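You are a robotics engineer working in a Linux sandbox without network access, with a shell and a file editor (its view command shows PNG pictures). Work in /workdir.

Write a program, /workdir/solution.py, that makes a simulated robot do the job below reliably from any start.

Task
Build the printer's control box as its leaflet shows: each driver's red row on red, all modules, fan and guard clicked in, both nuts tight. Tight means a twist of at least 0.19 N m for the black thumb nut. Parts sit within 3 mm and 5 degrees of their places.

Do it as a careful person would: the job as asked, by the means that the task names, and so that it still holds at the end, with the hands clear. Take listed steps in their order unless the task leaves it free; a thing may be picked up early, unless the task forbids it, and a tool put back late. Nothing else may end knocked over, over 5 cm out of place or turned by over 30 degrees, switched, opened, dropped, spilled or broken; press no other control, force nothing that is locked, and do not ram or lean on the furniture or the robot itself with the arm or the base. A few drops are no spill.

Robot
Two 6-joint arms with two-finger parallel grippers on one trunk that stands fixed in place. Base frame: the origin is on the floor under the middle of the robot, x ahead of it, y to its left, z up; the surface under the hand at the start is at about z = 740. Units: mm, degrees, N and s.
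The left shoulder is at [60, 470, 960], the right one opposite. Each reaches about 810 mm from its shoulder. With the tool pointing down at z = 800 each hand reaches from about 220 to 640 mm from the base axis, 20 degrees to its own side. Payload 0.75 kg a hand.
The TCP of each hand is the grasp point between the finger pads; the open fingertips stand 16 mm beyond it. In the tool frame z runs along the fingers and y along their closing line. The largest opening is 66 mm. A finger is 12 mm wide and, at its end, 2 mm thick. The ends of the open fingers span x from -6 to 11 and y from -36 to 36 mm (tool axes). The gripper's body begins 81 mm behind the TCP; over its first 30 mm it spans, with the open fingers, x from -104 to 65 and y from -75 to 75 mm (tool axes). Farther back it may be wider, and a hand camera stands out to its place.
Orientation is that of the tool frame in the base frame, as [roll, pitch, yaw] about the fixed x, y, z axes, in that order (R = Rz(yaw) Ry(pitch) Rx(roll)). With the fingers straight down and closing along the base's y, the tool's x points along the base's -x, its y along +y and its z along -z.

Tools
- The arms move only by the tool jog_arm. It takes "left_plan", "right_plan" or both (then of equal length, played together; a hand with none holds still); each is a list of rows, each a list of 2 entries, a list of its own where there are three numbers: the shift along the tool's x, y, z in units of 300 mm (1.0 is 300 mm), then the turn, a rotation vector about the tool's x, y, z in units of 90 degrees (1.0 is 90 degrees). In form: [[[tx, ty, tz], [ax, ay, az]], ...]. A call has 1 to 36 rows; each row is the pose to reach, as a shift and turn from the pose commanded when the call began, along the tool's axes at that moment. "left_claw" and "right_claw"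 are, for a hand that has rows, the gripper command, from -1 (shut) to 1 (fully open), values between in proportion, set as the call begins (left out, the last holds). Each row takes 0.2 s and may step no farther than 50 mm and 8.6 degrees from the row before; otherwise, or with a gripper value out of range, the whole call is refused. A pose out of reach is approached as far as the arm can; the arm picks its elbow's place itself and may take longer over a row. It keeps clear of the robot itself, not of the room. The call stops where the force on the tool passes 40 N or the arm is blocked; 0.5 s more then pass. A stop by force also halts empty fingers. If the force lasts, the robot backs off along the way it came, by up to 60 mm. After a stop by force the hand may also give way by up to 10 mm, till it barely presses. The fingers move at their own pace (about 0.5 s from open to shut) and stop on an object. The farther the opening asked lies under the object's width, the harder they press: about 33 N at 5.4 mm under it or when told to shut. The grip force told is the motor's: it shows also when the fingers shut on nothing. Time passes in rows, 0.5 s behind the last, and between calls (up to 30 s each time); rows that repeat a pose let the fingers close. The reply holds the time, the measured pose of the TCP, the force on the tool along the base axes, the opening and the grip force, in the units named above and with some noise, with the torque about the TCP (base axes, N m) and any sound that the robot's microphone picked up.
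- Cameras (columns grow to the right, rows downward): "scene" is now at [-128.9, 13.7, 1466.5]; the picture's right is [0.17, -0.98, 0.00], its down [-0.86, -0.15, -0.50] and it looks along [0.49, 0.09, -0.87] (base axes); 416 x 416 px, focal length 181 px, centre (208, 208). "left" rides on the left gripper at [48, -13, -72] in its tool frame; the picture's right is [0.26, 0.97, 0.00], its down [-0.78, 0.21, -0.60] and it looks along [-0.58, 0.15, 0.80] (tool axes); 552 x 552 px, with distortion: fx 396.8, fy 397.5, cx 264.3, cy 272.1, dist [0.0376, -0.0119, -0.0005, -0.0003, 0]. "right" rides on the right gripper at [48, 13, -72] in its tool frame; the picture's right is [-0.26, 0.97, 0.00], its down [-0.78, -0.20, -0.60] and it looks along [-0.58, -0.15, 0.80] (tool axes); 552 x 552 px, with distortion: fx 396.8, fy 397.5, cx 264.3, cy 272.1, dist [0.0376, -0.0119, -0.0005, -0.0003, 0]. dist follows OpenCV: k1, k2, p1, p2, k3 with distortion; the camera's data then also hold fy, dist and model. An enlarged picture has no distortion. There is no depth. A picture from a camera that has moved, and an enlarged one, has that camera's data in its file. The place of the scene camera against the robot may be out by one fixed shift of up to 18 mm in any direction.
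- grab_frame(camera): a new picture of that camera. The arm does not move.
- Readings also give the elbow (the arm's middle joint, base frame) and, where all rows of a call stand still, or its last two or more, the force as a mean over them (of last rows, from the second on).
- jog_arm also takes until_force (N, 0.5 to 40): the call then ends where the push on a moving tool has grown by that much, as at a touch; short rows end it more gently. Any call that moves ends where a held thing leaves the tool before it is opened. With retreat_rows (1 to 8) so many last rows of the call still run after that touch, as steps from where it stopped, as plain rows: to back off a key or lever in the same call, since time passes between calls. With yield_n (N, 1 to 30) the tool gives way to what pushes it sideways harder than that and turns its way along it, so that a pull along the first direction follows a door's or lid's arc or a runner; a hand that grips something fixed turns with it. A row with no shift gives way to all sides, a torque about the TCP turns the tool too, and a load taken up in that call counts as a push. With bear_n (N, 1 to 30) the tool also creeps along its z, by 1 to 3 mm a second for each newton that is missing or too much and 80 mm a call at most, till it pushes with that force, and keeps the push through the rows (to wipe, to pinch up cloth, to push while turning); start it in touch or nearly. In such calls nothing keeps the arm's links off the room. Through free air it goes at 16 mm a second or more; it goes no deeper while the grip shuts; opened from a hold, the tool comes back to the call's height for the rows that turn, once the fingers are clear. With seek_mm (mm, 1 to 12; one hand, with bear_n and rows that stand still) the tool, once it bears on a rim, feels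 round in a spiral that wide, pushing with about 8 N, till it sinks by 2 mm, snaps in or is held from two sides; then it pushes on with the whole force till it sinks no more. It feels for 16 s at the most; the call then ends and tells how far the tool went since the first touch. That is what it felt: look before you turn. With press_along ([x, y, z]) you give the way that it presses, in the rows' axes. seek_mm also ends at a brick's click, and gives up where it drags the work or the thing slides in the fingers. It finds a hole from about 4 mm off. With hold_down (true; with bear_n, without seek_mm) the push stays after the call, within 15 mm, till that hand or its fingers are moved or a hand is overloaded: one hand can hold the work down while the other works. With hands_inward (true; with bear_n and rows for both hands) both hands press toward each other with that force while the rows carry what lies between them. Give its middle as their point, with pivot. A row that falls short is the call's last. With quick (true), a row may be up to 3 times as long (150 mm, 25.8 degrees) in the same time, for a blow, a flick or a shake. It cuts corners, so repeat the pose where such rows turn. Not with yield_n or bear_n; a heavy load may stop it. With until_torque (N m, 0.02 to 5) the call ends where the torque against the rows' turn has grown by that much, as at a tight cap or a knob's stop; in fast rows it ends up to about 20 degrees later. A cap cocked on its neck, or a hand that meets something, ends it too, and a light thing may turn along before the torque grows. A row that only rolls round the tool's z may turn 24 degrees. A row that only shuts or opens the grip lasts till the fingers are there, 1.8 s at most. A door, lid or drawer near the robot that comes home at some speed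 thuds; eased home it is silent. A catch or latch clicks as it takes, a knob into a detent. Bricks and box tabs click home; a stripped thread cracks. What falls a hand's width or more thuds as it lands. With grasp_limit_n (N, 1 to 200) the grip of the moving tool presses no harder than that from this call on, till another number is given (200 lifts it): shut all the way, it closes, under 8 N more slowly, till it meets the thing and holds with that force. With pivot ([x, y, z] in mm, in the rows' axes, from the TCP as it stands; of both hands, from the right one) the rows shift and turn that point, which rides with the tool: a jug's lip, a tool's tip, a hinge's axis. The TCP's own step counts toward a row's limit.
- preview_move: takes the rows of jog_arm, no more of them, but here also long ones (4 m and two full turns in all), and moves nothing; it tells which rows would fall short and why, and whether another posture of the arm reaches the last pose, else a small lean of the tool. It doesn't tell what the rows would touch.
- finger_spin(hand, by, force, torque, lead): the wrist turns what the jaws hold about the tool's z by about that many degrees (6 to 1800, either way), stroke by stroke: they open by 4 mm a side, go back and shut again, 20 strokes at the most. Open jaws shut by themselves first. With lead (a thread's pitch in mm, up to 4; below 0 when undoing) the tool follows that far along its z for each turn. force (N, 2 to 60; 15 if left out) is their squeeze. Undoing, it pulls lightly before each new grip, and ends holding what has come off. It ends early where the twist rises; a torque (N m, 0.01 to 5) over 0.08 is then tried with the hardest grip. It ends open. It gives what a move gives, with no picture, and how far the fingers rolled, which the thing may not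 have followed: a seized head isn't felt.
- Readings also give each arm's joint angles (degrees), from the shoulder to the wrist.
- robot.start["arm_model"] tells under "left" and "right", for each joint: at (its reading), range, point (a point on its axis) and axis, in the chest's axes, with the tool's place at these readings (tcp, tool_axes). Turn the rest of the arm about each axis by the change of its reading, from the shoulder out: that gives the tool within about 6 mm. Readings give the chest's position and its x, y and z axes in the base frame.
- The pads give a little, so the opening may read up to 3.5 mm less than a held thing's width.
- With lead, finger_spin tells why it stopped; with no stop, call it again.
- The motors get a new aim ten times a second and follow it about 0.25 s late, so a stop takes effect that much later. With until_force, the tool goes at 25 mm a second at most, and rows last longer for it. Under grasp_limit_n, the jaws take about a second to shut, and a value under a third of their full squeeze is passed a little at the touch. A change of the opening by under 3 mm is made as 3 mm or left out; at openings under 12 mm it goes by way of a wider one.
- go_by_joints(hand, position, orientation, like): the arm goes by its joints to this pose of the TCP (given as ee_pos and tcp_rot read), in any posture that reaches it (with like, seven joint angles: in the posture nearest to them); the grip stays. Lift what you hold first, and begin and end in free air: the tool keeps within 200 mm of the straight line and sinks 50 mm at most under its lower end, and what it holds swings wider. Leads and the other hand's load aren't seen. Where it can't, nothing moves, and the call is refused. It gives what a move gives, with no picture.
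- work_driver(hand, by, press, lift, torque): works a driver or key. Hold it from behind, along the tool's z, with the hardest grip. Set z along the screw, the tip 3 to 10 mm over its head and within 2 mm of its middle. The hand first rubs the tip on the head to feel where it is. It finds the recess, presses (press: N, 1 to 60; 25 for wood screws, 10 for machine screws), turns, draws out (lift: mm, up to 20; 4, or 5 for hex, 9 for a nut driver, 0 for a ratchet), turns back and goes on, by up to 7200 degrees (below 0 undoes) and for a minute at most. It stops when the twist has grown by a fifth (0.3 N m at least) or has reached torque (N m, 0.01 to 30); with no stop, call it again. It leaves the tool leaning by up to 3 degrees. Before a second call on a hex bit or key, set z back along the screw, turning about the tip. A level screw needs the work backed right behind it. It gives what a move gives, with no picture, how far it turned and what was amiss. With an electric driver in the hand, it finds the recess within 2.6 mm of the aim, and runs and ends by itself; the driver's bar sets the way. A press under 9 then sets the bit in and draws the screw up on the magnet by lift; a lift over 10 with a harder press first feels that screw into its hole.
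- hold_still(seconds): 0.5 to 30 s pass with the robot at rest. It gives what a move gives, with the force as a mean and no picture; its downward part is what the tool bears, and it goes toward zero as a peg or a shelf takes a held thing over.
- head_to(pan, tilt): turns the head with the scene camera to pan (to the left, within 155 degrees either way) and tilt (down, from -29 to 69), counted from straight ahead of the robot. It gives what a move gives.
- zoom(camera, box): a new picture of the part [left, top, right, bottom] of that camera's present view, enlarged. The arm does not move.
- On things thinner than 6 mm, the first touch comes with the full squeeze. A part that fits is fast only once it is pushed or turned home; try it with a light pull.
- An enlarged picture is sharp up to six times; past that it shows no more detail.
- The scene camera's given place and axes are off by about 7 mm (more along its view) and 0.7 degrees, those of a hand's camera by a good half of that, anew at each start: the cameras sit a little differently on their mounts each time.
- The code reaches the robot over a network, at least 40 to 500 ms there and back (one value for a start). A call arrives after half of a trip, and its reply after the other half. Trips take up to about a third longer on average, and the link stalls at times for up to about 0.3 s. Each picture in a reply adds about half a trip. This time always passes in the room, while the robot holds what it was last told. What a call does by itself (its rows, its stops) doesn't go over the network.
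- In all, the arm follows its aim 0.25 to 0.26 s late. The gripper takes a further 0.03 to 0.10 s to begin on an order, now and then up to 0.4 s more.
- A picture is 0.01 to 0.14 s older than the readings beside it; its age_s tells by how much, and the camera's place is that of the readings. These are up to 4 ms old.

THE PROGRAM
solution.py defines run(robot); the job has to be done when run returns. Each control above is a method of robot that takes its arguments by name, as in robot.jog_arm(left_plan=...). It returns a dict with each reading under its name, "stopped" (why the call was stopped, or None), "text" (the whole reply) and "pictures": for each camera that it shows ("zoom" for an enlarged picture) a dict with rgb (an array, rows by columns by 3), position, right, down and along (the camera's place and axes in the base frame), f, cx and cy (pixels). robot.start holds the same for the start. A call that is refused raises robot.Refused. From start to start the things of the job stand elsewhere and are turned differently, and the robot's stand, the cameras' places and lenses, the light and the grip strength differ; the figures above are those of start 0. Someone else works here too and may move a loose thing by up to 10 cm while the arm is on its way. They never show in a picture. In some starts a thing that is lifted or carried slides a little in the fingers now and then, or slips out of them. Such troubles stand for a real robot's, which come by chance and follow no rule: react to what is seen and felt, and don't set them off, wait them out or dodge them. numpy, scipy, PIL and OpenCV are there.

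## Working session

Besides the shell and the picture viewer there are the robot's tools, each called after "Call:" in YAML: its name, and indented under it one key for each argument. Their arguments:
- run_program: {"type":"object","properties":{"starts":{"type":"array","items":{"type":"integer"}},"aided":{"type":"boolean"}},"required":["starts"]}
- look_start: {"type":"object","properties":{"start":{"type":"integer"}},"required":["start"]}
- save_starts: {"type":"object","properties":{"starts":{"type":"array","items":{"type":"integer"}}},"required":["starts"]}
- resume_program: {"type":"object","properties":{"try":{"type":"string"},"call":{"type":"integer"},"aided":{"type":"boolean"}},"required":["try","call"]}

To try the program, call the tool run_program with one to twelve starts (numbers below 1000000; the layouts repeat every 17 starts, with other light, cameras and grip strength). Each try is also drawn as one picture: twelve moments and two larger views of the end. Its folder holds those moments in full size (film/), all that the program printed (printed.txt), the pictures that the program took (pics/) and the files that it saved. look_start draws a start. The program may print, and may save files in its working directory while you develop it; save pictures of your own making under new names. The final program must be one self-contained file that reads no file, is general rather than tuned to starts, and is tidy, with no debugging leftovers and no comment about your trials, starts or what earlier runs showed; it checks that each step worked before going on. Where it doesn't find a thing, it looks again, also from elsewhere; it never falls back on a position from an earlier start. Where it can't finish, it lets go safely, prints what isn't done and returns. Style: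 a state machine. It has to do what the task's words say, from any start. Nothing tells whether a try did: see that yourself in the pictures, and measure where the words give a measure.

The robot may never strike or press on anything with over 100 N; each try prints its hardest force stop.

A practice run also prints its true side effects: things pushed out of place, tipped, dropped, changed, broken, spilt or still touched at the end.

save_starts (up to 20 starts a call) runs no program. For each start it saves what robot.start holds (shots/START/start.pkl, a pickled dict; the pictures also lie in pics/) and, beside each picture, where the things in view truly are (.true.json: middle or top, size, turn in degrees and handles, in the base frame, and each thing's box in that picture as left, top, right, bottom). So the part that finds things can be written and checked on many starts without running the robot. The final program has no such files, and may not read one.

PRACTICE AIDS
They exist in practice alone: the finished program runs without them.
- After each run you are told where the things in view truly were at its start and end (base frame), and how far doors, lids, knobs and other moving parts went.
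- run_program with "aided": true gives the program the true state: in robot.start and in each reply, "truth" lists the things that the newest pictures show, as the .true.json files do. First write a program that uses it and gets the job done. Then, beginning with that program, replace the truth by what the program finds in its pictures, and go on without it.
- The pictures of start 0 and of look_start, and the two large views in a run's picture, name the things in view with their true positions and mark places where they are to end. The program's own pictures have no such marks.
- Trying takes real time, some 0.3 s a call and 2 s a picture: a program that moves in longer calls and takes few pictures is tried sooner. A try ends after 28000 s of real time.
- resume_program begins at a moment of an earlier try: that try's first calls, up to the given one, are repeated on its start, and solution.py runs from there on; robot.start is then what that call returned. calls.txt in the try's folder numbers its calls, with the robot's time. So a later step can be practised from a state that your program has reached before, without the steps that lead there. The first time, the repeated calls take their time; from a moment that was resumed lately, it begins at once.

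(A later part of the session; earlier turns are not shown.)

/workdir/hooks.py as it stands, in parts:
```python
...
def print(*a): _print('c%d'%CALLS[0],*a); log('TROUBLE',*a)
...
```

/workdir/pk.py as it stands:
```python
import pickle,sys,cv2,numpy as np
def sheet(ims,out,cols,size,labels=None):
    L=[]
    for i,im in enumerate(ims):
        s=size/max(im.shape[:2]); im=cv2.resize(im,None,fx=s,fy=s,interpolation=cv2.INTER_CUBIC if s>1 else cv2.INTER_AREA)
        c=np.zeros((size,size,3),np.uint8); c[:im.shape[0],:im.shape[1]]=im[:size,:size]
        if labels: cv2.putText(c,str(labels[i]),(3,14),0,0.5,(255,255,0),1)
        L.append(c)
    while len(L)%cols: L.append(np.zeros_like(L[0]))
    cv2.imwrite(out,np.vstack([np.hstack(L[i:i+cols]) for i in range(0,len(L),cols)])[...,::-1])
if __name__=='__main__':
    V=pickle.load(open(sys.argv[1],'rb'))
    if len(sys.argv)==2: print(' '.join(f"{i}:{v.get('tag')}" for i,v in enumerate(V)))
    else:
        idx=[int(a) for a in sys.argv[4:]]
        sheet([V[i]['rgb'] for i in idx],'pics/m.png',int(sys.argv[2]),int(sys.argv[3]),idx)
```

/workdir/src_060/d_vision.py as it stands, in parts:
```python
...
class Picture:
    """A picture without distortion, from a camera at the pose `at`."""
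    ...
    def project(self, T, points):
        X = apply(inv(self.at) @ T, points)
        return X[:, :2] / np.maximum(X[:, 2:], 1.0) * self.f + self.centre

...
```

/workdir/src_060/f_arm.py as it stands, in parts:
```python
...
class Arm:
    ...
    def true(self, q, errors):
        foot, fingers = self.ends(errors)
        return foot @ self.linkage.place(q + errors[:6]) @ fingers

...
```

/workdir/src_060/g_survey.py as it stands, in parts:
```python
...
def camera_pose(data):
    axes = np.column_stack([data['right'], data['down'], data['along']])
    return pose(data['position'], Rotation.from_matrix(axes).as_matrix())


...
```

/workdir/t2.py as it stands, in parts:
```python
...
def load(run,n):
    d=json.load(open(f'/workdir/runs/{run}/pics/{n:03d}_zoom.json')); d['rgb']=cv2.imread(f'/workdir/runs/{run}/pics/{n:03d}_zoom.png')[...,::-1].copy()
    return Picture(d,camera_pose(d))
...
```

View /workdir/pics/m.png

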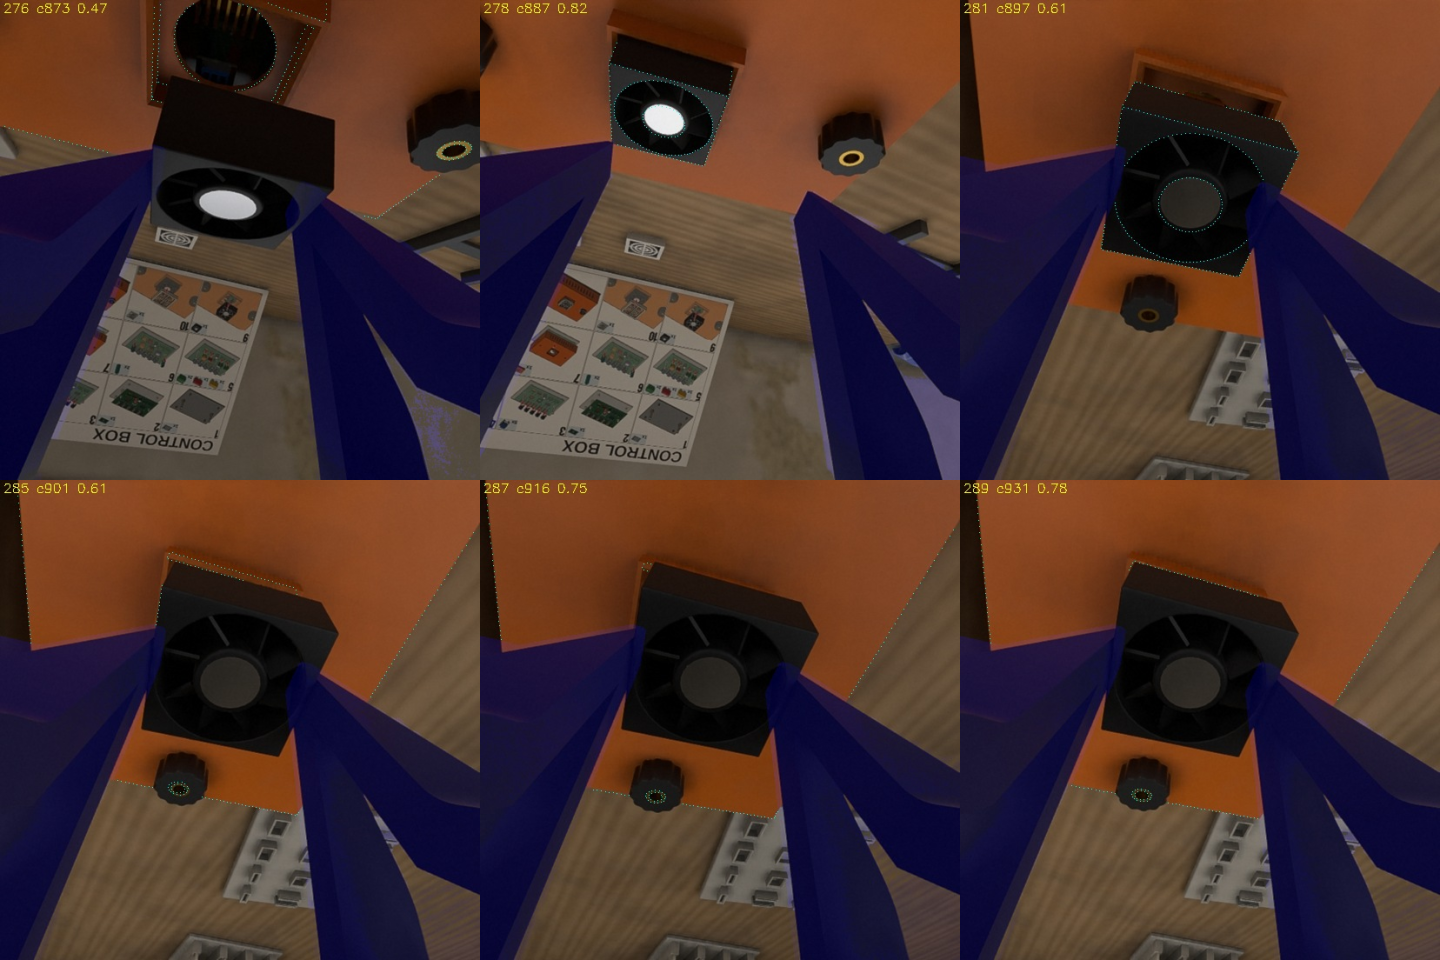

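```bash
cd /workdir; for d in runs/0[3-6]*; do [ -f $d/log.txt ] && awk -v d=$d '/^-- approach/{p=$0} /left the tool/&&/stopped/{print d, p, substr($0,1,110)}' $d/log.txt; done | head -30; echo; python st.py 50 | tail -30 | cut -c1-200; cat sub.py; cat st.py | head -40
```

```text
runs/047_start4     <686 jog_arm> stopped in row 2 (left hand): the held thing left the tool; the commanded pose is now the mea
runs/048_start4     <699 jog_arm> stopped in row 3 (left hand): the held thing left the tool; the commanded pose is now the mea
runs/048_start4     roll 5.0 -> -128.9 (-5.0) proud [-3.77 -0.35  6.79] F [-0.3  0.3 -1.9] T [-0.04, -0.1, -0.03] gap 0.0 stopp
runs/060_start103 -- approach hood l tilt 30      <848 jog_arm> stopped in row 9 (left hand): the held thing left the tool; the commanded pose is now the mea
runs/060_start103 -- approach hood l tilt 30   TROUBLE hood: the left arm was stopped in row 9 (left hand): the held thing left the tool; the commanded pose 
runs/060_start105 -- approach main board l tilt 0      <82 jog_arm> stopped in row 7 (left hand): the held thing left the tool; the commanded pose is now the meas
runs/060_start105 -- approach main board l tilt 0   TROUBLE main board: the left arm was stopped in row 7 (left hand): the held thing left the tool; the commanded
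runs/060_start108 -- approach hood l tilt 24      <547 jog_arm> stopped in row 7 (left hand): the held thing left the tool; the commanded pose is now the mea
runs/060_start108 -- approach hood l tilt 24   TROUBLE hood: the left arm was stopped in row 7 (left hand): the held thing left the tool; the commanded pose 

060_start108 hood grasp TROUBLE hood: the left arm was stopped in row 7 (left hand): the held thing left the tool; the commanded pose is now the measured one
('calibrate begin', ' ') 242 med 0.72 [0.32 0.33 0.44 0.48 0.49 0.5  0.52]
('calibrate begin', 'main board') 176 med 0.68 [0.44 0.45 0.45 0.47 0.47 0.48 0.49]
('hand', 'fan guard') 64 med 0.69 [0.2  0.6  0.61 0.62 0.64 0.65 0.66]
('hand', 'fan') 54 med 0.65 [0.15 0.24 0.27 0.3  0.45 0.47 0.56]
('hand', 'fuse') 64 med 0.69 [0.28 0.52 0.53 0.56 0.57 0.57 0.58]
('hand', 'heater relay') 32 med 0.63 [0.42 0.44 0.45 0.46 0.46 0.52 0.55]
('hand', 'hood') 111 med 0.44 [0.02 0.03 0.03 0.04 0.05 0.05 0.06]
('hand', 'main board') 101 med 0.56 [0.16 0.19 0.27 0.27 0.44 0.45 0.47]
('hand', 'nut') 147 med 0.66 [0.06 0.06 0.36 0.37 0.42 0.43 0.43]
('hand', 'sleeve') 271 med 0.75 [0.17 0.17 0.19 0.19 0.19 0.21 0.21]
('hand', 'terminal block') 59 med 0.55 [0.43 0.43 0.46 0.46 0.47 0.47 0.47]
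('look approach', 'fuse tilt') 10 med 0.62 [0.49 0.56 0.56 0.59 0.62 0.63 0.65]
('look approach', 'fuse') 28 med 0.63 [0.48 0.49 0.52 0.53 0.54 0.54 0.55]
('look approach', 'hood') 39 med 0.58 [0.01 0.45 0.48 0.51 0.51 0.54 0.55]
('look approach', 'nut tilt') 24 med 0.67 [0.49 0.52 0.55 0.57 0.57 0.57 0.6 ]
('look approach', 'nut') 49 med 0.61 [0.43 0.45 0.45 0.47 0.51 0.52 0.53]
('look carry', 'nut') 25 med 0.84 [0.28 0.67 0.67 0.7  0.71 0.74 0.79]
('look carry', 'sleeve') 39 med 0.65 [0.45 0.51 0.51 0.51 0.51 0.52 0.53]
('look offer', 'driver') 78 med 0.65 [0.47 0.56 0.56 0.56 0.56 0.57 0.58]
('look offer', 'fan guard') 27 med 0.00 [0. 0. 0. 0. 0. 0. 0.]
('look offer', 'fan') 25 med 0.63 [0.47 0.55 0.56 0.56 0.57 0.57 0.58]
('look offer', 'nut') 68 med 0.85 [0.31 0.33 0.59 0.66 0.71 0.73 0.74]
('look preview', 'main board') 19 med 0.63 [0.49 0.49 0.53 0.54 0.56 0.57 0.57]
('look rake', 'fan guard') 1 med 0.24 [0.24]
('look regrip', 'nut') 48 med 0.56 [0.11 0.13 0.13 0.14 0.14 0.3  0.3 ]
('look release', 'sleeve') 30 med 0.66 [0.04 0.55 0.55 0.56 0.59 0.6  0.61]
('look retake', 'nut') 92 med 0.73 [0.05 0.05 0.14 0.15 0.15 0.15 0.16]
('release release', 'sleeve') 30 med 0.71 [0.03 0.11 0.29 0.34 0.4  0.44 0.47]
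('retake retake', 'nut') 65 med 0.48 [0.07 0.43 0.43 0.43 0.43 0.44 0.44]
def sub(p,a,b):
    p='/workdir/'+p; s=open(p).read(); assert s.count(a)==1,(p,s.count(a),a); open(p,'w').write(s.replace(a,b))
def cut(p,a,b,new):
    p='/workdir/'+p; s=open(p).read(); i=s.index(a); k=s.index(b,i) if b else len(s); open(p,'w').write(s[:i]+new+s[k:])
import re,glob,sys,collections,numpy as np
S=collections.defaultdict(list)
for f in sorted(glob.glob('runs/*/log.txt')):
    run=f.split('/')[1]
    if int(run[:3])<int(sys.argv[1]): continue
    part=st=None; group=[]
    for l in open(f):
        m=re.match(r'-- (\w+) ([a-z ]+?)(?: \d)?(?: [lr] tilt.*| +@.*| *)$',l.rstrip('\n'))
        if m: st,part=m[1],m[2].replace('left ','').replace('right ','').replace('yellow ','').replace('red ','')
        m=re.match(r' +v(\d+) c(\d+) (\w+) doubt (\d+) share ([\d.]+) moved \[(.*)\]',l)
        if m:
            mv=np.array(m[6].split(),float); sh=float(m[5])
            if m[3]=='look_in_hand':
                if m[4]=='2': first=sh; S['hand',part].append(sh)
                if m[4]=='8' and sh>first+.15: print(run,'v'+m[1],part,st,first,sh,mv)
            else: S[m[3]+' '+str(st),part].append(sh)
        if 'left the tool' in l or 'thud' in l: print(run,part,st,l[:150].rstrip())
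for k in sorted(S,key=str):
    v=np.sort(S[k]); 
    if v[0]<.5: print(k,len(v),'med %.2f'%np.median(v),v[:7])
```

```bash
cd /workdir; ./L 060_start105 | tail -22 | cut -c1-220; ./L 060_start108 | tail -22 | cut -c1-220; grep "== state" runs/060_start104/log.txt | awk '$6>850 && $6<890'
```

```text
-- offer main board 
 c90 l move err [0.84 0.33 0.6 0.2 -0.04 0.03] proud [-10.69 -1.67 22.33] F[-8 6 4] gap 29.9/0
 v26 c91 look_in_hand doubt 2 share 0.16 moved [3.99 1.6 1.33 -0.64 5.71 -1.19] 0.6s
 v27 c91 look_in_hand doubt 3 share 0.17 moved [3.69 2.21 4.34 -0.11 4.44 -1.02] 0.4s
 v28 c91 look_in_hand doubt 8 share 0.16 moved [4.1 2.05 4.35 0.41 4.57 -1.18] 0.7s
 c92 l slide [0.56 -5.02 -11.65] proud [-4.93 -1.76 10.44] F[-8 6 6] gap 29.9/0
 c93 l slide [1.18 -2.05 -5.75] proud [-3.24 -0.19 5.27] F[-6 6 5] gap 29.9/0
 c94 l slide [-0.03 -1.92 -3.78] proud [-1.52 -0.84 1] F[-7 5 5] gap 29.9/0
 c95 l slide [0.78 -1.01 -1.3] proud [-0.38 0.43 -0.69] F[-8 6 4] gap 29.9/0
 c95 l close_in miss [-0.4 -0.41 0.39] askew [0.21 0.01 0.3] proud [-0.38 0.43 -0.69] F[-8 6 4] gap 29.9/0
-- lower main board 
 c96 l slide [-0 -0 -2.5] proud [0.21 1.3 -2.25] F[-5 4 8] gap 30.3/0
-- release main board 
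 c97 l rest proud [0.21 1.4 -2.25] F[1 -2 -0] gap 29.9/0
 c98 l claw 29.9 proud [0.17 1.4 -2.25] F[2 -1 -1] gap 30.3/0
 c99 l move err [-1.23 -0.08 -1.26 0.07 0.54 -0.26] F[-1 1 -10] gap 29.9/0
== state choose at call 99
-- choose main board @200s
-- finish main board 
 c100 l move err [-1.71 -0.44 -0.44 -0.08 -0.19 0.23] F[1 0 -6] gap 29.9/0
-- report main board 
TROUBLE Not done: main board, driver 1, driver 2, driver 3, driver 4, driver 5, heater relay, heat sink, radio module, yellow fuse, red fuse, left terminal block, right terminal block, left sleeve, right sleeve, hood, le
 v193 c556 look_in_hand doubt 2 share 0.03 moved [-0.76 0.1 -0.11 0.21 1.94 -0.04] 1.3s
 v194 c556 look_in_hand doubt 3 share 0.08 moved [-6.48 -0.18 -2.89 -0.3 -3.62 1.52] 1.2s
 v195 c556 look_in_hand doubt 8 share 0.10 moved [2.57 -0.29 4.06 -2.5 -7.26 2.27] 0.9s
 c557 l slide [1.14 -4.87 -11.76] proud [-5.55 -1.68 10.69] F[-12 4 2] gap 59.0/0
 c558 l slide [1.46 -2.43 -6.04] proud [-2.59 -2.08 4.7] F[-18 6 2] gap 59.0/0
 c559 l slide [1.93 -0.8 -3.23] proud [-1.3 0.1 1.51] F[-18 6 2] gap 59.0/0
 c560 l slide [-0.03 -0.86 -1.82] proud [-0.28 -0.51 0.31] F[-18 6 3] gap 59.0/0
 c560 l close_in miss [0.56 -0.14 -0.61] askew [0.24 -0.26 -0.31] proud [-0.28 -0.51 0.31] F[-18 6 3] gap 59.0/0
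-- lower hood 
 c561 l slide [-0 -0 -2.5] proud [0.55 0.49 0.12] F[-16 6 5] gap 59.0/0
-- release hood 
 c562 l rest proud [0.52 -0.41 1.41] F[1 -0 0] gap 59.0/0
 c563 l claw 59.4 proud [1.58 -0.02 1.54] F[7 -4 0] gap 59.0/0
 c564 l move err [0.19 -1.03 1.38 -0.28 -0.05 -0.22] F[-0 0 -6] gap 59.0/0
== state choose at call 564
-- choose hood @1018s
-- finish hood 
 c565 l move err [-0.43 -0.69 0.35 -0.01 0.54 0.11] F[3 -1 -6] gap 59.0/0
 c566 r rest F[5 -2 5] gap 27.8/0
 c567 r claw 59.4 F[0 0 -0] gap 59.8/0
-- report hood 
TROUBLE Not done: hood, left nut, right nut, fan, fan guard.
== state choose at call 858
== state approach at call 858
== state offer at call 871
== state choose at call 887
== state approach at call 887
```

```bash
cd /workdir; ./L 060_start105 | grep -B8 -A8 "<82 jog" | cut -c1-200; ./L 060_start108 | grep -B8 -A8 "<547 jog" | cut -c1-200; cat vs.py; ls runs/060_start105 | head -5; python - <<'E'
import json
d=json.load(open('/workdir/shots/0/pics/000_scene.true.json'))
print(type(d)); 
for t in (d if isinstance(d,list) else d['things'])[:40]: print({k:v for k,v in t.items() if k!='box'})
E
```

```text
 v23 c75 look doubt 20 share 0.66 moved [-0.08 -0.23 0.5 0.08 -0.14 0.04] 0.6s
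 c76 l move err [1.32 -1.19 0.71 -0.01 -0.3 0.14] F[-8 6 4] gap 29.9/0
 v24 c77 look doubt 3 share 0.61 moved [-0.14 0.38 0.42 0.09 0 0.06] 0.7s
-- grasp main board 
 c78 l slide [0.86 -4.73 -11.69] F[-7 5 5] gap 29.9/0
 c79 l slide [0.53 -2.44 -12.53] F[-6 5 4] gap 29.9/0
 c80 l slide [-0.35 -2.18 -10.16] F[-8 6 6] gap 29.9/0
 c81 l rest F[-1 -1 -3] gap 15.0/30
 <82 jog_arm> stopped in row 7 (left hand): the held thing left the tool; the commanded pose is now the measured one
 c82 l move err [1.12 -0.29 -0.94 -0.03 0.17 -0.19] F[-3 1 -1] gap 0.0/23
TROUBLE main board: the left arm was stopped in row 7 (left hand): the held thing left the tool; the commanded pose is now the measured one
== state recover at call 82
-- recover main board 
 c83 l rest F[-3 2 -6] gap 0.0/24
 c84 l claw 29.9 F[3 -1 -4] gap 29.9/0
 c85 l move err [2.12 -0.62 2.66 -0.37 -0.49 -0.2] F[-0 -0 -9] gap 29.9/0
== state refind at call 85
 v190 c540 look doubt 20 share 0.64 moved [5.83 0.55 -3 -0.01 0.39 -0.98] 0.8s
 c541 l move err [1.31 -1 1.17 0.13 0.18 -0.01] F[-18 6 2] gap 59.0/0
 v191 c542 look doubt 3 share 0.45 moved [0.2 0.62 -3.32 0.29 0.37 0.22] 0.7s
-- grasp hood 
 c543 l slide [2.24 -4.02 -12.48] F[-18 6 2] gap 59.0/0
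 c544 l slide [1.8 -1.07 -6.9] F[-18 6 1] gap 59.0/0
 c545 l slide [0.34 -1.21 -3.63] F[-18 6 3] gap 58.8/0
 c546 l rest F[17 -5 -0] gap 46.4/32
 <547 jog_arm> stopped in row 7 (left hand): the held thing left the tool; the commanded pose is now the measured one
 c547 l move err [0.51 -1.49 3.77 -0.46 -0.51 -0.19] F[-1 -0 0] gap 0.0/23
TROUBLE hood: the left arm was stopped in row 7 (left hand): the held thing left the tool; the commanded pose is now the measured one
== state recover at call 547
-- recover hood 
 c548 l rest F[9 -3 -6] gap 0.0/24
 c549 l claw 59.4 F[15 -6 -4] gap 59.0/0
 c550 l move err [1.96 -0.25 16.76 -0.56 -1.75 0.07] F[1 0 -8] gap 59.0/0
== state refind at call 550
import sys,glob,cv2,numpy as np
run=(glob.glob('/workdir/runs/'+sys.argv[1]) or sorted(glob.glob('/workdir/runs/%s*'%sys.argv[1])))[-1] if sys.argv[1]!='-' else sorted(glob.glob('/workdir/runs/*'))[-1]
cols,size=int(sys.argv[2]),int(sys.argv[3]); idx=[]
for a in sys.argv[4:]:
    idx+=list(range(int(a.split('-')[0]),int(a.split('-')[1])+1)) if '-' in a else [int(a)]
ims=[cv2.resize(cv2.imread('%s/v%03d.jpg'%(run,i)),(size,size),interpolation=cv2.INTER_AREA if size<552 else cv2.INTER_CUBIC) for i in idx if glob.glob('%s/v%03d.jpg'%(run,i))]
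while len(ims)%cols: ims.append(ims[0]*0)
cv2.imwrite('/workdir/pics/m.png',np.vstack([np.hstack(ims[i:i+cols]) for i in range(0,len(ims),cols)]))
calls.txt
film
film.png
log.txt
pics
<class 'dict'>
{'name': 'steel base plate', 'centre': [487.0, 72.0, 775.0], 'size': [204.0, 148.0, 70.0], 'yaw': -87.0, 'tilt': 0, 'foot_top_z': [740.0, 810.0]}
{'name': 'main board', 'centre': [472.0, 343.0, 766.0], 'size': [180.0, 124.0, 24.0], 'yaw': -94.0, 'tilt': 0, 'foot_top_z': [754.0, 778.0]}
{'name': 'vented hood', 'centre': [635.0, 305.0, 772.0], 'size': [200.0, 144.0, 64.0], 'yaw': -86.0, 'tilt': 0, 'foot_top_z': [740.0, 804.0]}
{'name': 'spacer sleeve', 'centre': [614.0, -47.0, 766.0], 'size': [14.0, 14.0, 40.0], 'yaw': 107.0, 'tilt': 0, 'foot_top_z': [746.0, 786.0]}
{'name': 'motor driver', 'centre': [521.0, -193.0, 761.0], 'size': [18.0, 22.0, 22.0], 'yaw': -69.0, 'tilt': 0, 'foot_top_z': [750.0, 772.0]}
{'name': 'motor driver', 'centre': [478.0, -209.0, 761.0], 'size': [18.0, 22.0, 22.0], 'yaw': -69.0, 'tilt': 0, 'foot_top_z': [750.0, 772.0]}
{'name': 'radio module', 'centre': [435.0, -97.0, 757.0], 'size': [25.0, 16.0, 17.0], 'yaw': -69.0, 'tilt': 0, 'foot_top_z': [749.0, 766.0]}
{'name': 'heat sink', 'centre': [449.0, -135.0, 758.0], 'size': [22.0, 22.0, 17.0], 'yaw': -69.0, 'tilt': 0, 'foot_top_z': [750.0, 767.0]}
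{'name': 'heater relay', 'centre': [464.0, -172.0, 759.0], 'size': [19.0, 16.0, 21.0], 'yaw': -69.0, 'tilt': 0, 'foot_top_z': [749.0, 770.0]}
{'name': 'terminal block', 'centre': [392.0, -114.0, 759.0], 'size': [21.0, 13.0, 21.0], 'yaw': -69.0, 'tilt': 0, 'foot_top_z': [749.0, 770.0]}
{'name': 'terminal block', 'centre': [406.0, -151.0, 759.0], 'size': [21.0, 13.0, 21.0], 'yaw': -69.0, 'tilt': 0, 'foot_top_z': [749.0, 770.0]}
{'name': 'red blade fuse', 'centre': [421.0, -189.0, 760.0], 'size': [19.0, 5.0, 19.0], 'yaw': -69.0, 'tilt': 0, 'foot_top_z': [750.0, 769.0]}
{'name': 'cooling fan', 'centre': [663.0, 136.0, 750.0], 'size': [40.0, 40.0, 20.0], 'yaw': -88.0, 'tilt': 0, 'foot_top_z': [740.0, 760.0]}
{'name': 'fan guard', 'centre': [625.0, 24.0, 745.0], 'size': [45.0, 45.0, 10.0], 'yaw': -76.0, 'tilt': 0, 'foot_top_z': [740.0, 749.0]}
{'name': 'black thumb nut', 'centre': [629.0, -216.0, 747.0], 'size': [26.0, 26.0, 14.0], 'yaw': 68.0, 'tilt': 0, 'foot_top_z': [740.0, 754.0]}
{'name': 'poppy pane', 'centre': [469.0, -430.0, 792.0], 'size': [82.0, 3.0, 92.0], 'yaw': -90.0, 'tilt': 3, 'foot_top_z': [746.0, 838.0]}
```

```bash
cd /workdir; for d in runs/05[5-9]* runs/060*; do ./L $(basename $d) | awk -v d=$d '/^-- approach/{p=$0} /^-- grasp hood/{g=1} / look doubt 3 /{lk=$0} g&&/rest/{print d, p, "|", substr(lk,25,50), "|", $0; getline; print "      ",$0; g=0}'; done | cut -c1-220; python vs.py 060_start108 3 552 189 190 191
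```

```text
runs/055_start0 -- approach hood tilt 12  | hare 0.61 moved [0.07 -0.26 -2.21 0.03 0.25 -0.13] |  c184 l rest F[21 -7 -1] gap 46.4/33
        c185 l move err [-0.3 0.91 -1.04 0.08 0.11 0.13] F[8 -2 -8] gap 46.4/33
runs/055_start1 -- approach hood tilt 18  | hare 0.62 moved [0.03 -0.07 -1.76 0.07 0.02 0.12]  |  c184 l rest F[4 -1 -2] gap 46.5/33
        c185 l move err [-0.06 -1.05 -1.24 -0.14 -0.46 0.08] F[23 -7 -6] gap 46.5/33
runs/055_start8 -- approach hood tilt 12  | hare 0.52 moved [0.2 0.17 -1.87 0.09 0.11 0.06] 0. |  c174 l rest F[2 0 -3] gap 46.4/33
        c175 l move err [-0.66 0.03 -3.6 0.2 0.49 -0.1] F[1 -0 -9] gap 46.4/33
runs/056_start17 -- approach hood l tilt 9  | hare 0.58 moved [-0.38 0.19 -2.04 -0.01 0.17 -0.06 |  c190 l rest F[-16 5 -3] gap 46.4/33
        c191 l move err [1.11 -1.3 0.01 -0.11 0.09 -0.22] F[11 -4 -7] gap 46.4/33
runs/056_start27 -- approach hood l tilt 12  | hare 0.63 moved [0.01 -0.08 -1.38 0.13 0.08 -0.02] |  c212 l rest F[20 -7 2] gap 46.4/27
        c213 l move err [-0.91 0.59 -4.73 0.18 0.4 0.04] F[-1 0 -9] gap 46.4/27
runs/058_start34 -- approach hood l tilt 12  | share 0.58 moved [0.22 0.13 -1.71 0.18 -0.12 0.03] |  c547 l rest F[-1 0 -3] gap 46.3/33
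        c548 l move err [-2.02 -0.65 -2.03 -0.03 0.49 -0.3] F[1 -0 -8] gap 46.3/33
runs/058_start44 -- approach hood l tilt 0  | share 0.48 moved [0.35 0.39 -1.84 0.19 0.12 0.31]  |  c596 l rest F[19 -7 3] gap 46.4/32
        c597 l move err [-2.15 0.33 -4.6 0.08 0.51 -0.4] F[-1 0 -10] gap 46.4/32
runs/060_start102 -- approach hood l tilt 12  | share 0.51 moved [0.3 0.34 -1.97 0.18 0.05 0.01] 0 |  c557 l rest F[22 -7 1] gap 46.3/33
        c558 l move err [-1.61 0.25 -2.43 0.18 0.2 -0.44] F[0 -0 -9] gap 46.3/33
runs/060_start103 -- approach hood l tilt 21  | share 0.55 moved [0.45 -0.12 -2.43 0.16 0.01 0.22] |  c560 l rest F[0 0 -2] gap 46.4/34
        c561 l move err [-2.37 0.46 -5.52 0.1 0.7 -0] F[-0 0 -9] gap 46.4/33
runs/060_start103 -- approach hood l tilt 24  | share 0.57 moved [0.42 0.12 -0.36 0.23 0.04 0.31]  |  c595 l rest F[16 -5 2] gap 46.4/34
        c596 l move err [-1.53 0.1 -5.58 -0.08 0.33 -0.01] F[-0 -0 -9] gap 46.4/33
runs/060_start103 -- approach hood l tilt 24  | share 0.56 moved [0.58 0.53 0.06 0.26 -0.05 0.26]  |  c626 l rest F[-4 2 -2] gap 46.4/33
        c627 l move err [-0.9 -0.04 -3.03 -0.11 0.15 0.19] F[8 -2 -8] gap 46.4/32
runs/060_start103 -- approach hood l tilt 24  | share 0.55 moved [0.45 -0.04 0.08 0.21 0.05 0.26]  |  c657 l rest F[17 -5 -0] gap 46.4/33
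        c658 l move err [-2.2 0.75 -5.64 0.31 0.77 0.07] F[2 -0 -8] gap 46.4/33
runs/060_start103 -- approach hood l tilt 27  | share 0.57 moved [0.59 0.26 -0.03 0.27 -0.01 0.23] |  c688 l rest F[-5 3 -2] gap 46.4/33
        c689 l move err [-1.71 0.29 -5.83 0.21 0.79 0.02] F[0 0 -10] gap 46.4/33
runs/060_start103 -- approach hood l tilt 30  | share 0.55 moved [0.89 0.15 -0.13 0.3 0.06 0.23] 0 |  c719 l rest F[-2 -0 -2] gap 46.4/34
        c720 l move err [-1.55 0.02 -5.47 0.17 1.1 -0.08] F[1 -0 -9] gap 46.4/34
runs/060_start103 -- approach hood l tilt 30  | share 0.57 moved [0.75 -0.16 -0.05 0.26 0.09 0.28] |  c750 l rest F[-6 2 -2] gap 46.4/33
        c751 l move err [-1.75 0.48 -5.06 0.17 0.18 0.07] F[7 -3 -8] gap 46.4/33
runs/060_start103 -- approach hood l tilt 30  | share 0.55 moved [1.38 0.38 0.02 0.26 0.07 0.24] 1 |  c781 l rest F[24 -7 -1] gap 46.4/33
        c782 l move err [-2.5 0.78 -6.16 0.19 0.58 -0.02] F[0 1 -9] gap 46.4/33
runs/060_start103 -- approach hood l tilt 30  | share 0.56 moved [0.91 -0.33 0.23 0.24 0 0.27] 0.4 |  c812 l rest F[19 -6 -0] gap 46.4/33
        c813 l move err [-1.55 0.01 -6.83 0.2 1.18 -0.18] F[0 -1 -10] gap 46.4/33
runs/060_start103 -- approach hood l tilt 30  | share 0.55 moved [0.74 0.07 -0.13 0.33 0.06 0.37]  |  c843 l rest F[-14 5 -1] gap 46.4/33
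        c844 l move err [-1.93 0.33 -5.7 0.16 0.9 0.06] F[0 -1 -9] gap 46.4/33
runs/060_start104 -- approach hood l tilt 9  | share 0.51 moved [0.35 0.26 -1.98 0.11 -0.03 -0.04 |  c558 l rest F[-10 3 -3] gap 46.5/26
        c559 l move err [-1.67 0.85 -4.51 0.2 0.7 0.19] F[1 -0 -9] gap 46.5/24
runs/060_start107 -- approach hood l tilt 12  | share 0.55 moved [0.32 0.02 -1.59 0.19 -0.14 -0.03 |  c531 l rest F[20 -5 2] gap 46.4/31
        c532 l move err [-1.01 0.71 -3.05 0.12 0.2 -0.13] F[-0 1 -9] gap 46.4/31
runs/060_start108 -- approach hood l tilt 24  | share 0.45 moved [0.2 0.62 -3.32 0.29 0.37 0.22] 0 |  c546 l rest F[17 -5 -0] gap 46.4/32
        <547 jog_arm> stopped in row 7 (left hand): the held thing left the tool; the commanded pose is now the measured one
```

View /workdir/pics/m.png

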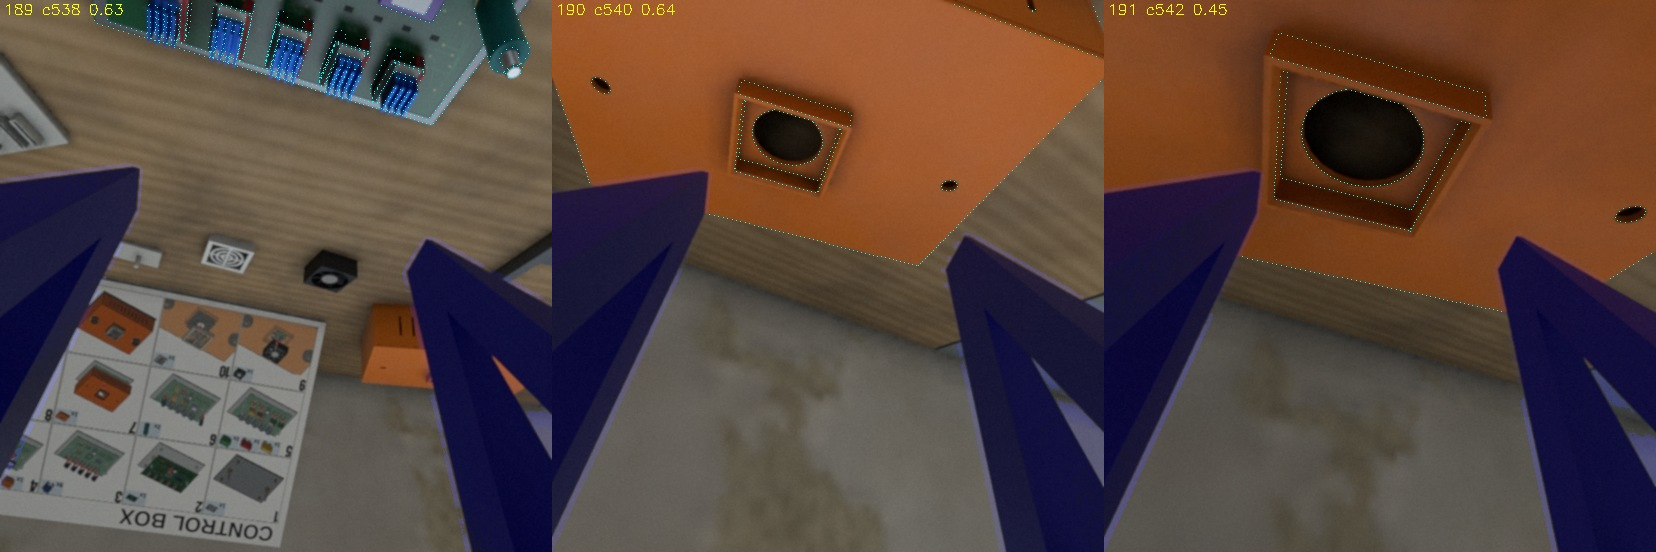

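```bash
cd /workdir; ls runs/060_start102/film | head -20; python - <<'E'
from PIL import Image
import glob
fs=sorted(glob.glob('/workdir/runs/060_start102/film/*'))
print([Image.open(f).size for f in fs][:3])
E
```

```text
00_0s.png
01_63s.png
02_120s.png
03_206s.png
04_337s.png
05_525s.png
06_808s.png
07_997s.png
08_1232s.png
09_1516s.png
10_1865s.png
11_2096s.png
[(640, 400), (640, 400), (640, 400)]
```

View /workdir/runs/060_start102/film.png

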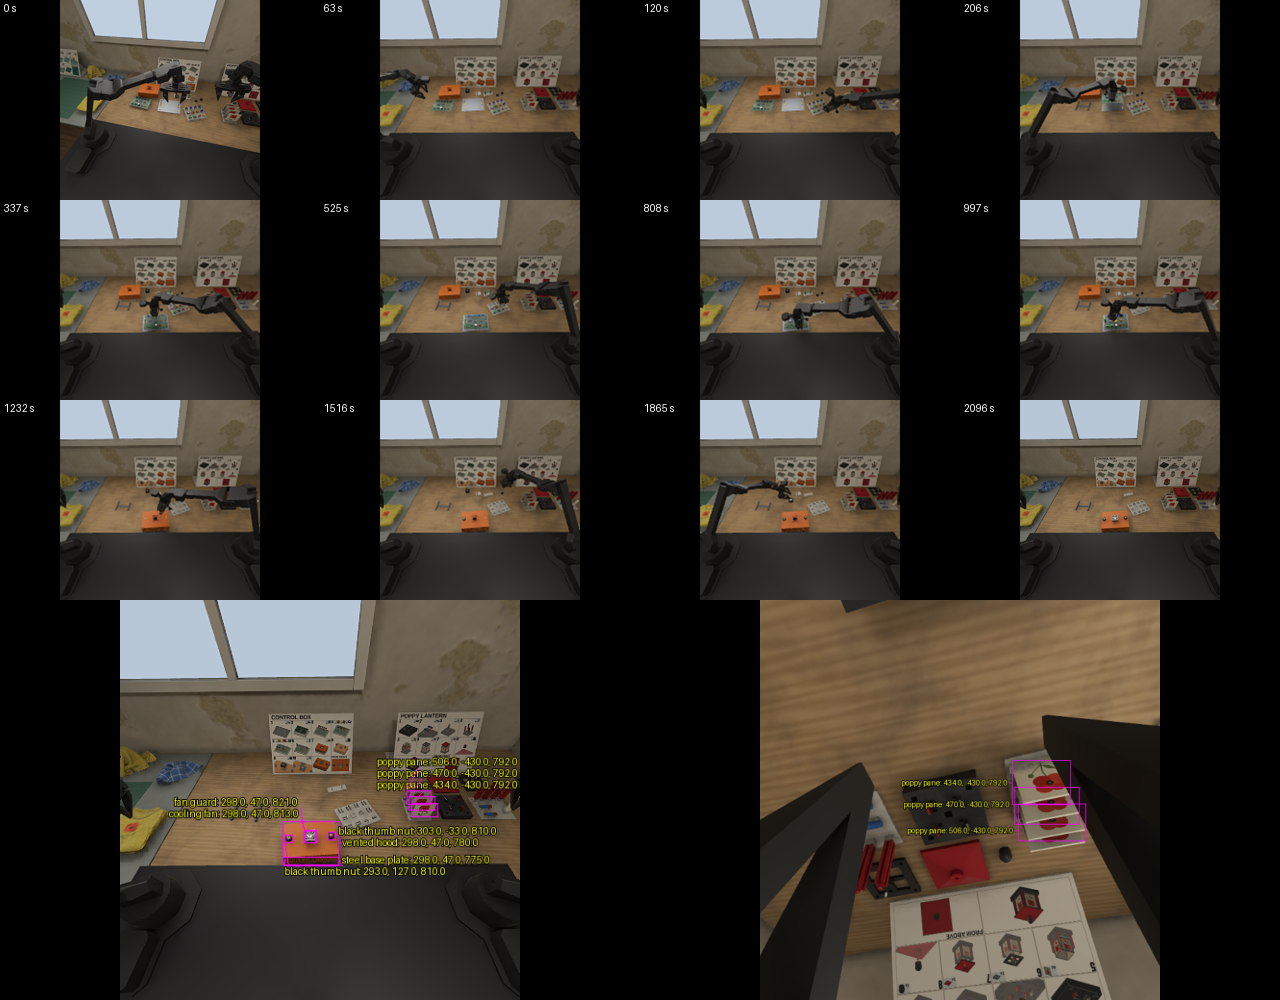

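```bash
cd /workdir; cat dev.py; python - <<'E'
from dev import *
import json
from PIL import Image
for s in range(0,12):
    d=json.load(open('/workdir/shots/%d/pics/000_scene.json'%s)); d['rgb']=np.array(Image.open('/workdir/shots/%d/pics/000_scene.png'%s).convert('RGB'))
    if 'f' not in d: print(d.keys()); break
    pic=Picture(d,camera_pose(d))
    out=[]
    for y in (-200,-50,100,250):
        xs=np.arange(100,260,1.0); px=pic.project(np.eye(4),np.c_[xs,0*xs+y,0*xs+833]).astype('f4')
        v=cv2.remap(pic.tones[...,0],px[None],None,cv2.INTER_LINEAR)[0]
        g=v[6:]-v[:-6]; out.append(xs[3+g.argmax()])
    print(s,out)
E
```

```text
import pickle,glob,time,sys
for _f in sorted(glob.glob('/workdir/src/*.py')): exec(compile(open(_f).read(),_f,'exec'))
from pk import sheet
np.set_printoptions(precision=2,suppress=True,linewidth=170)
def rd(r,h): return pose(r[h+'_ee_pos'],Rotation.from_euler('xyz',r[h+'_tcp_rot'],degrees=True).as_matrix())
def overlay(pic,things,scale=1,spacing=3,im=None,col=(0,255,255)):
    if im is None:
        im=pic.rgb.copy(); im[pic.clear==0]//=2; im[pic.clear==0,2]+=60
        im=cv2.resize(im,None,fx=scale,fy=scale,interpolation=cv2.INTER_CUBIC)
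    P=visible_edges(pic,things,spacing)[0]
    for u in (pic.project(things[0][1],P)+.5)*scale-.5: im[int(round(u[1])),int(round(u[0]))]=col
    return im
0 [np.float64(178.0), np.float64(177.0), np.float64(178.0), np.float64(179.0)]
1 [np.float64(177.0), np.float64(175.0), np.float64(175.0), np.float64(174.0)]
2 [np.float64(181.0), np.float64(183.0), np.float64(183.0), np.float64(182.0)]
3 [np.float64(181.0), np.float64(181.0), np.float64(183.0), np.float64(183.0)]
4 [np.float64(178.0), np.float64(178.0), np.float64(177.0), np.float64(176.0)]
5 [np.float64(180.0), np.float64(181.0), np.float64(180.0), np.float64(180.0)]
6 [np.float64(182.0), np.float64(179.0), np.float64(177.0), np.float64(178.0)]
7 [np.float64(176.0), np.float64(175.0), np.float64(174.0), np.float64(172.0)]
8 [np.float64(193.0), np.float64(192.0), np.float64(191.0), np.float64(190.0)]
9 [np.float64(178.0), np.float64(179.0), np.float64(177.0), np.float64(179.0)]
10 [np.float64(178.0), np.float64(177.0), np.float64(176.0), np.float64(175.0)]
11 [np.float64(188.0), np.float64(190.0), np.float64(191.0), np.float64(195.0)]
```

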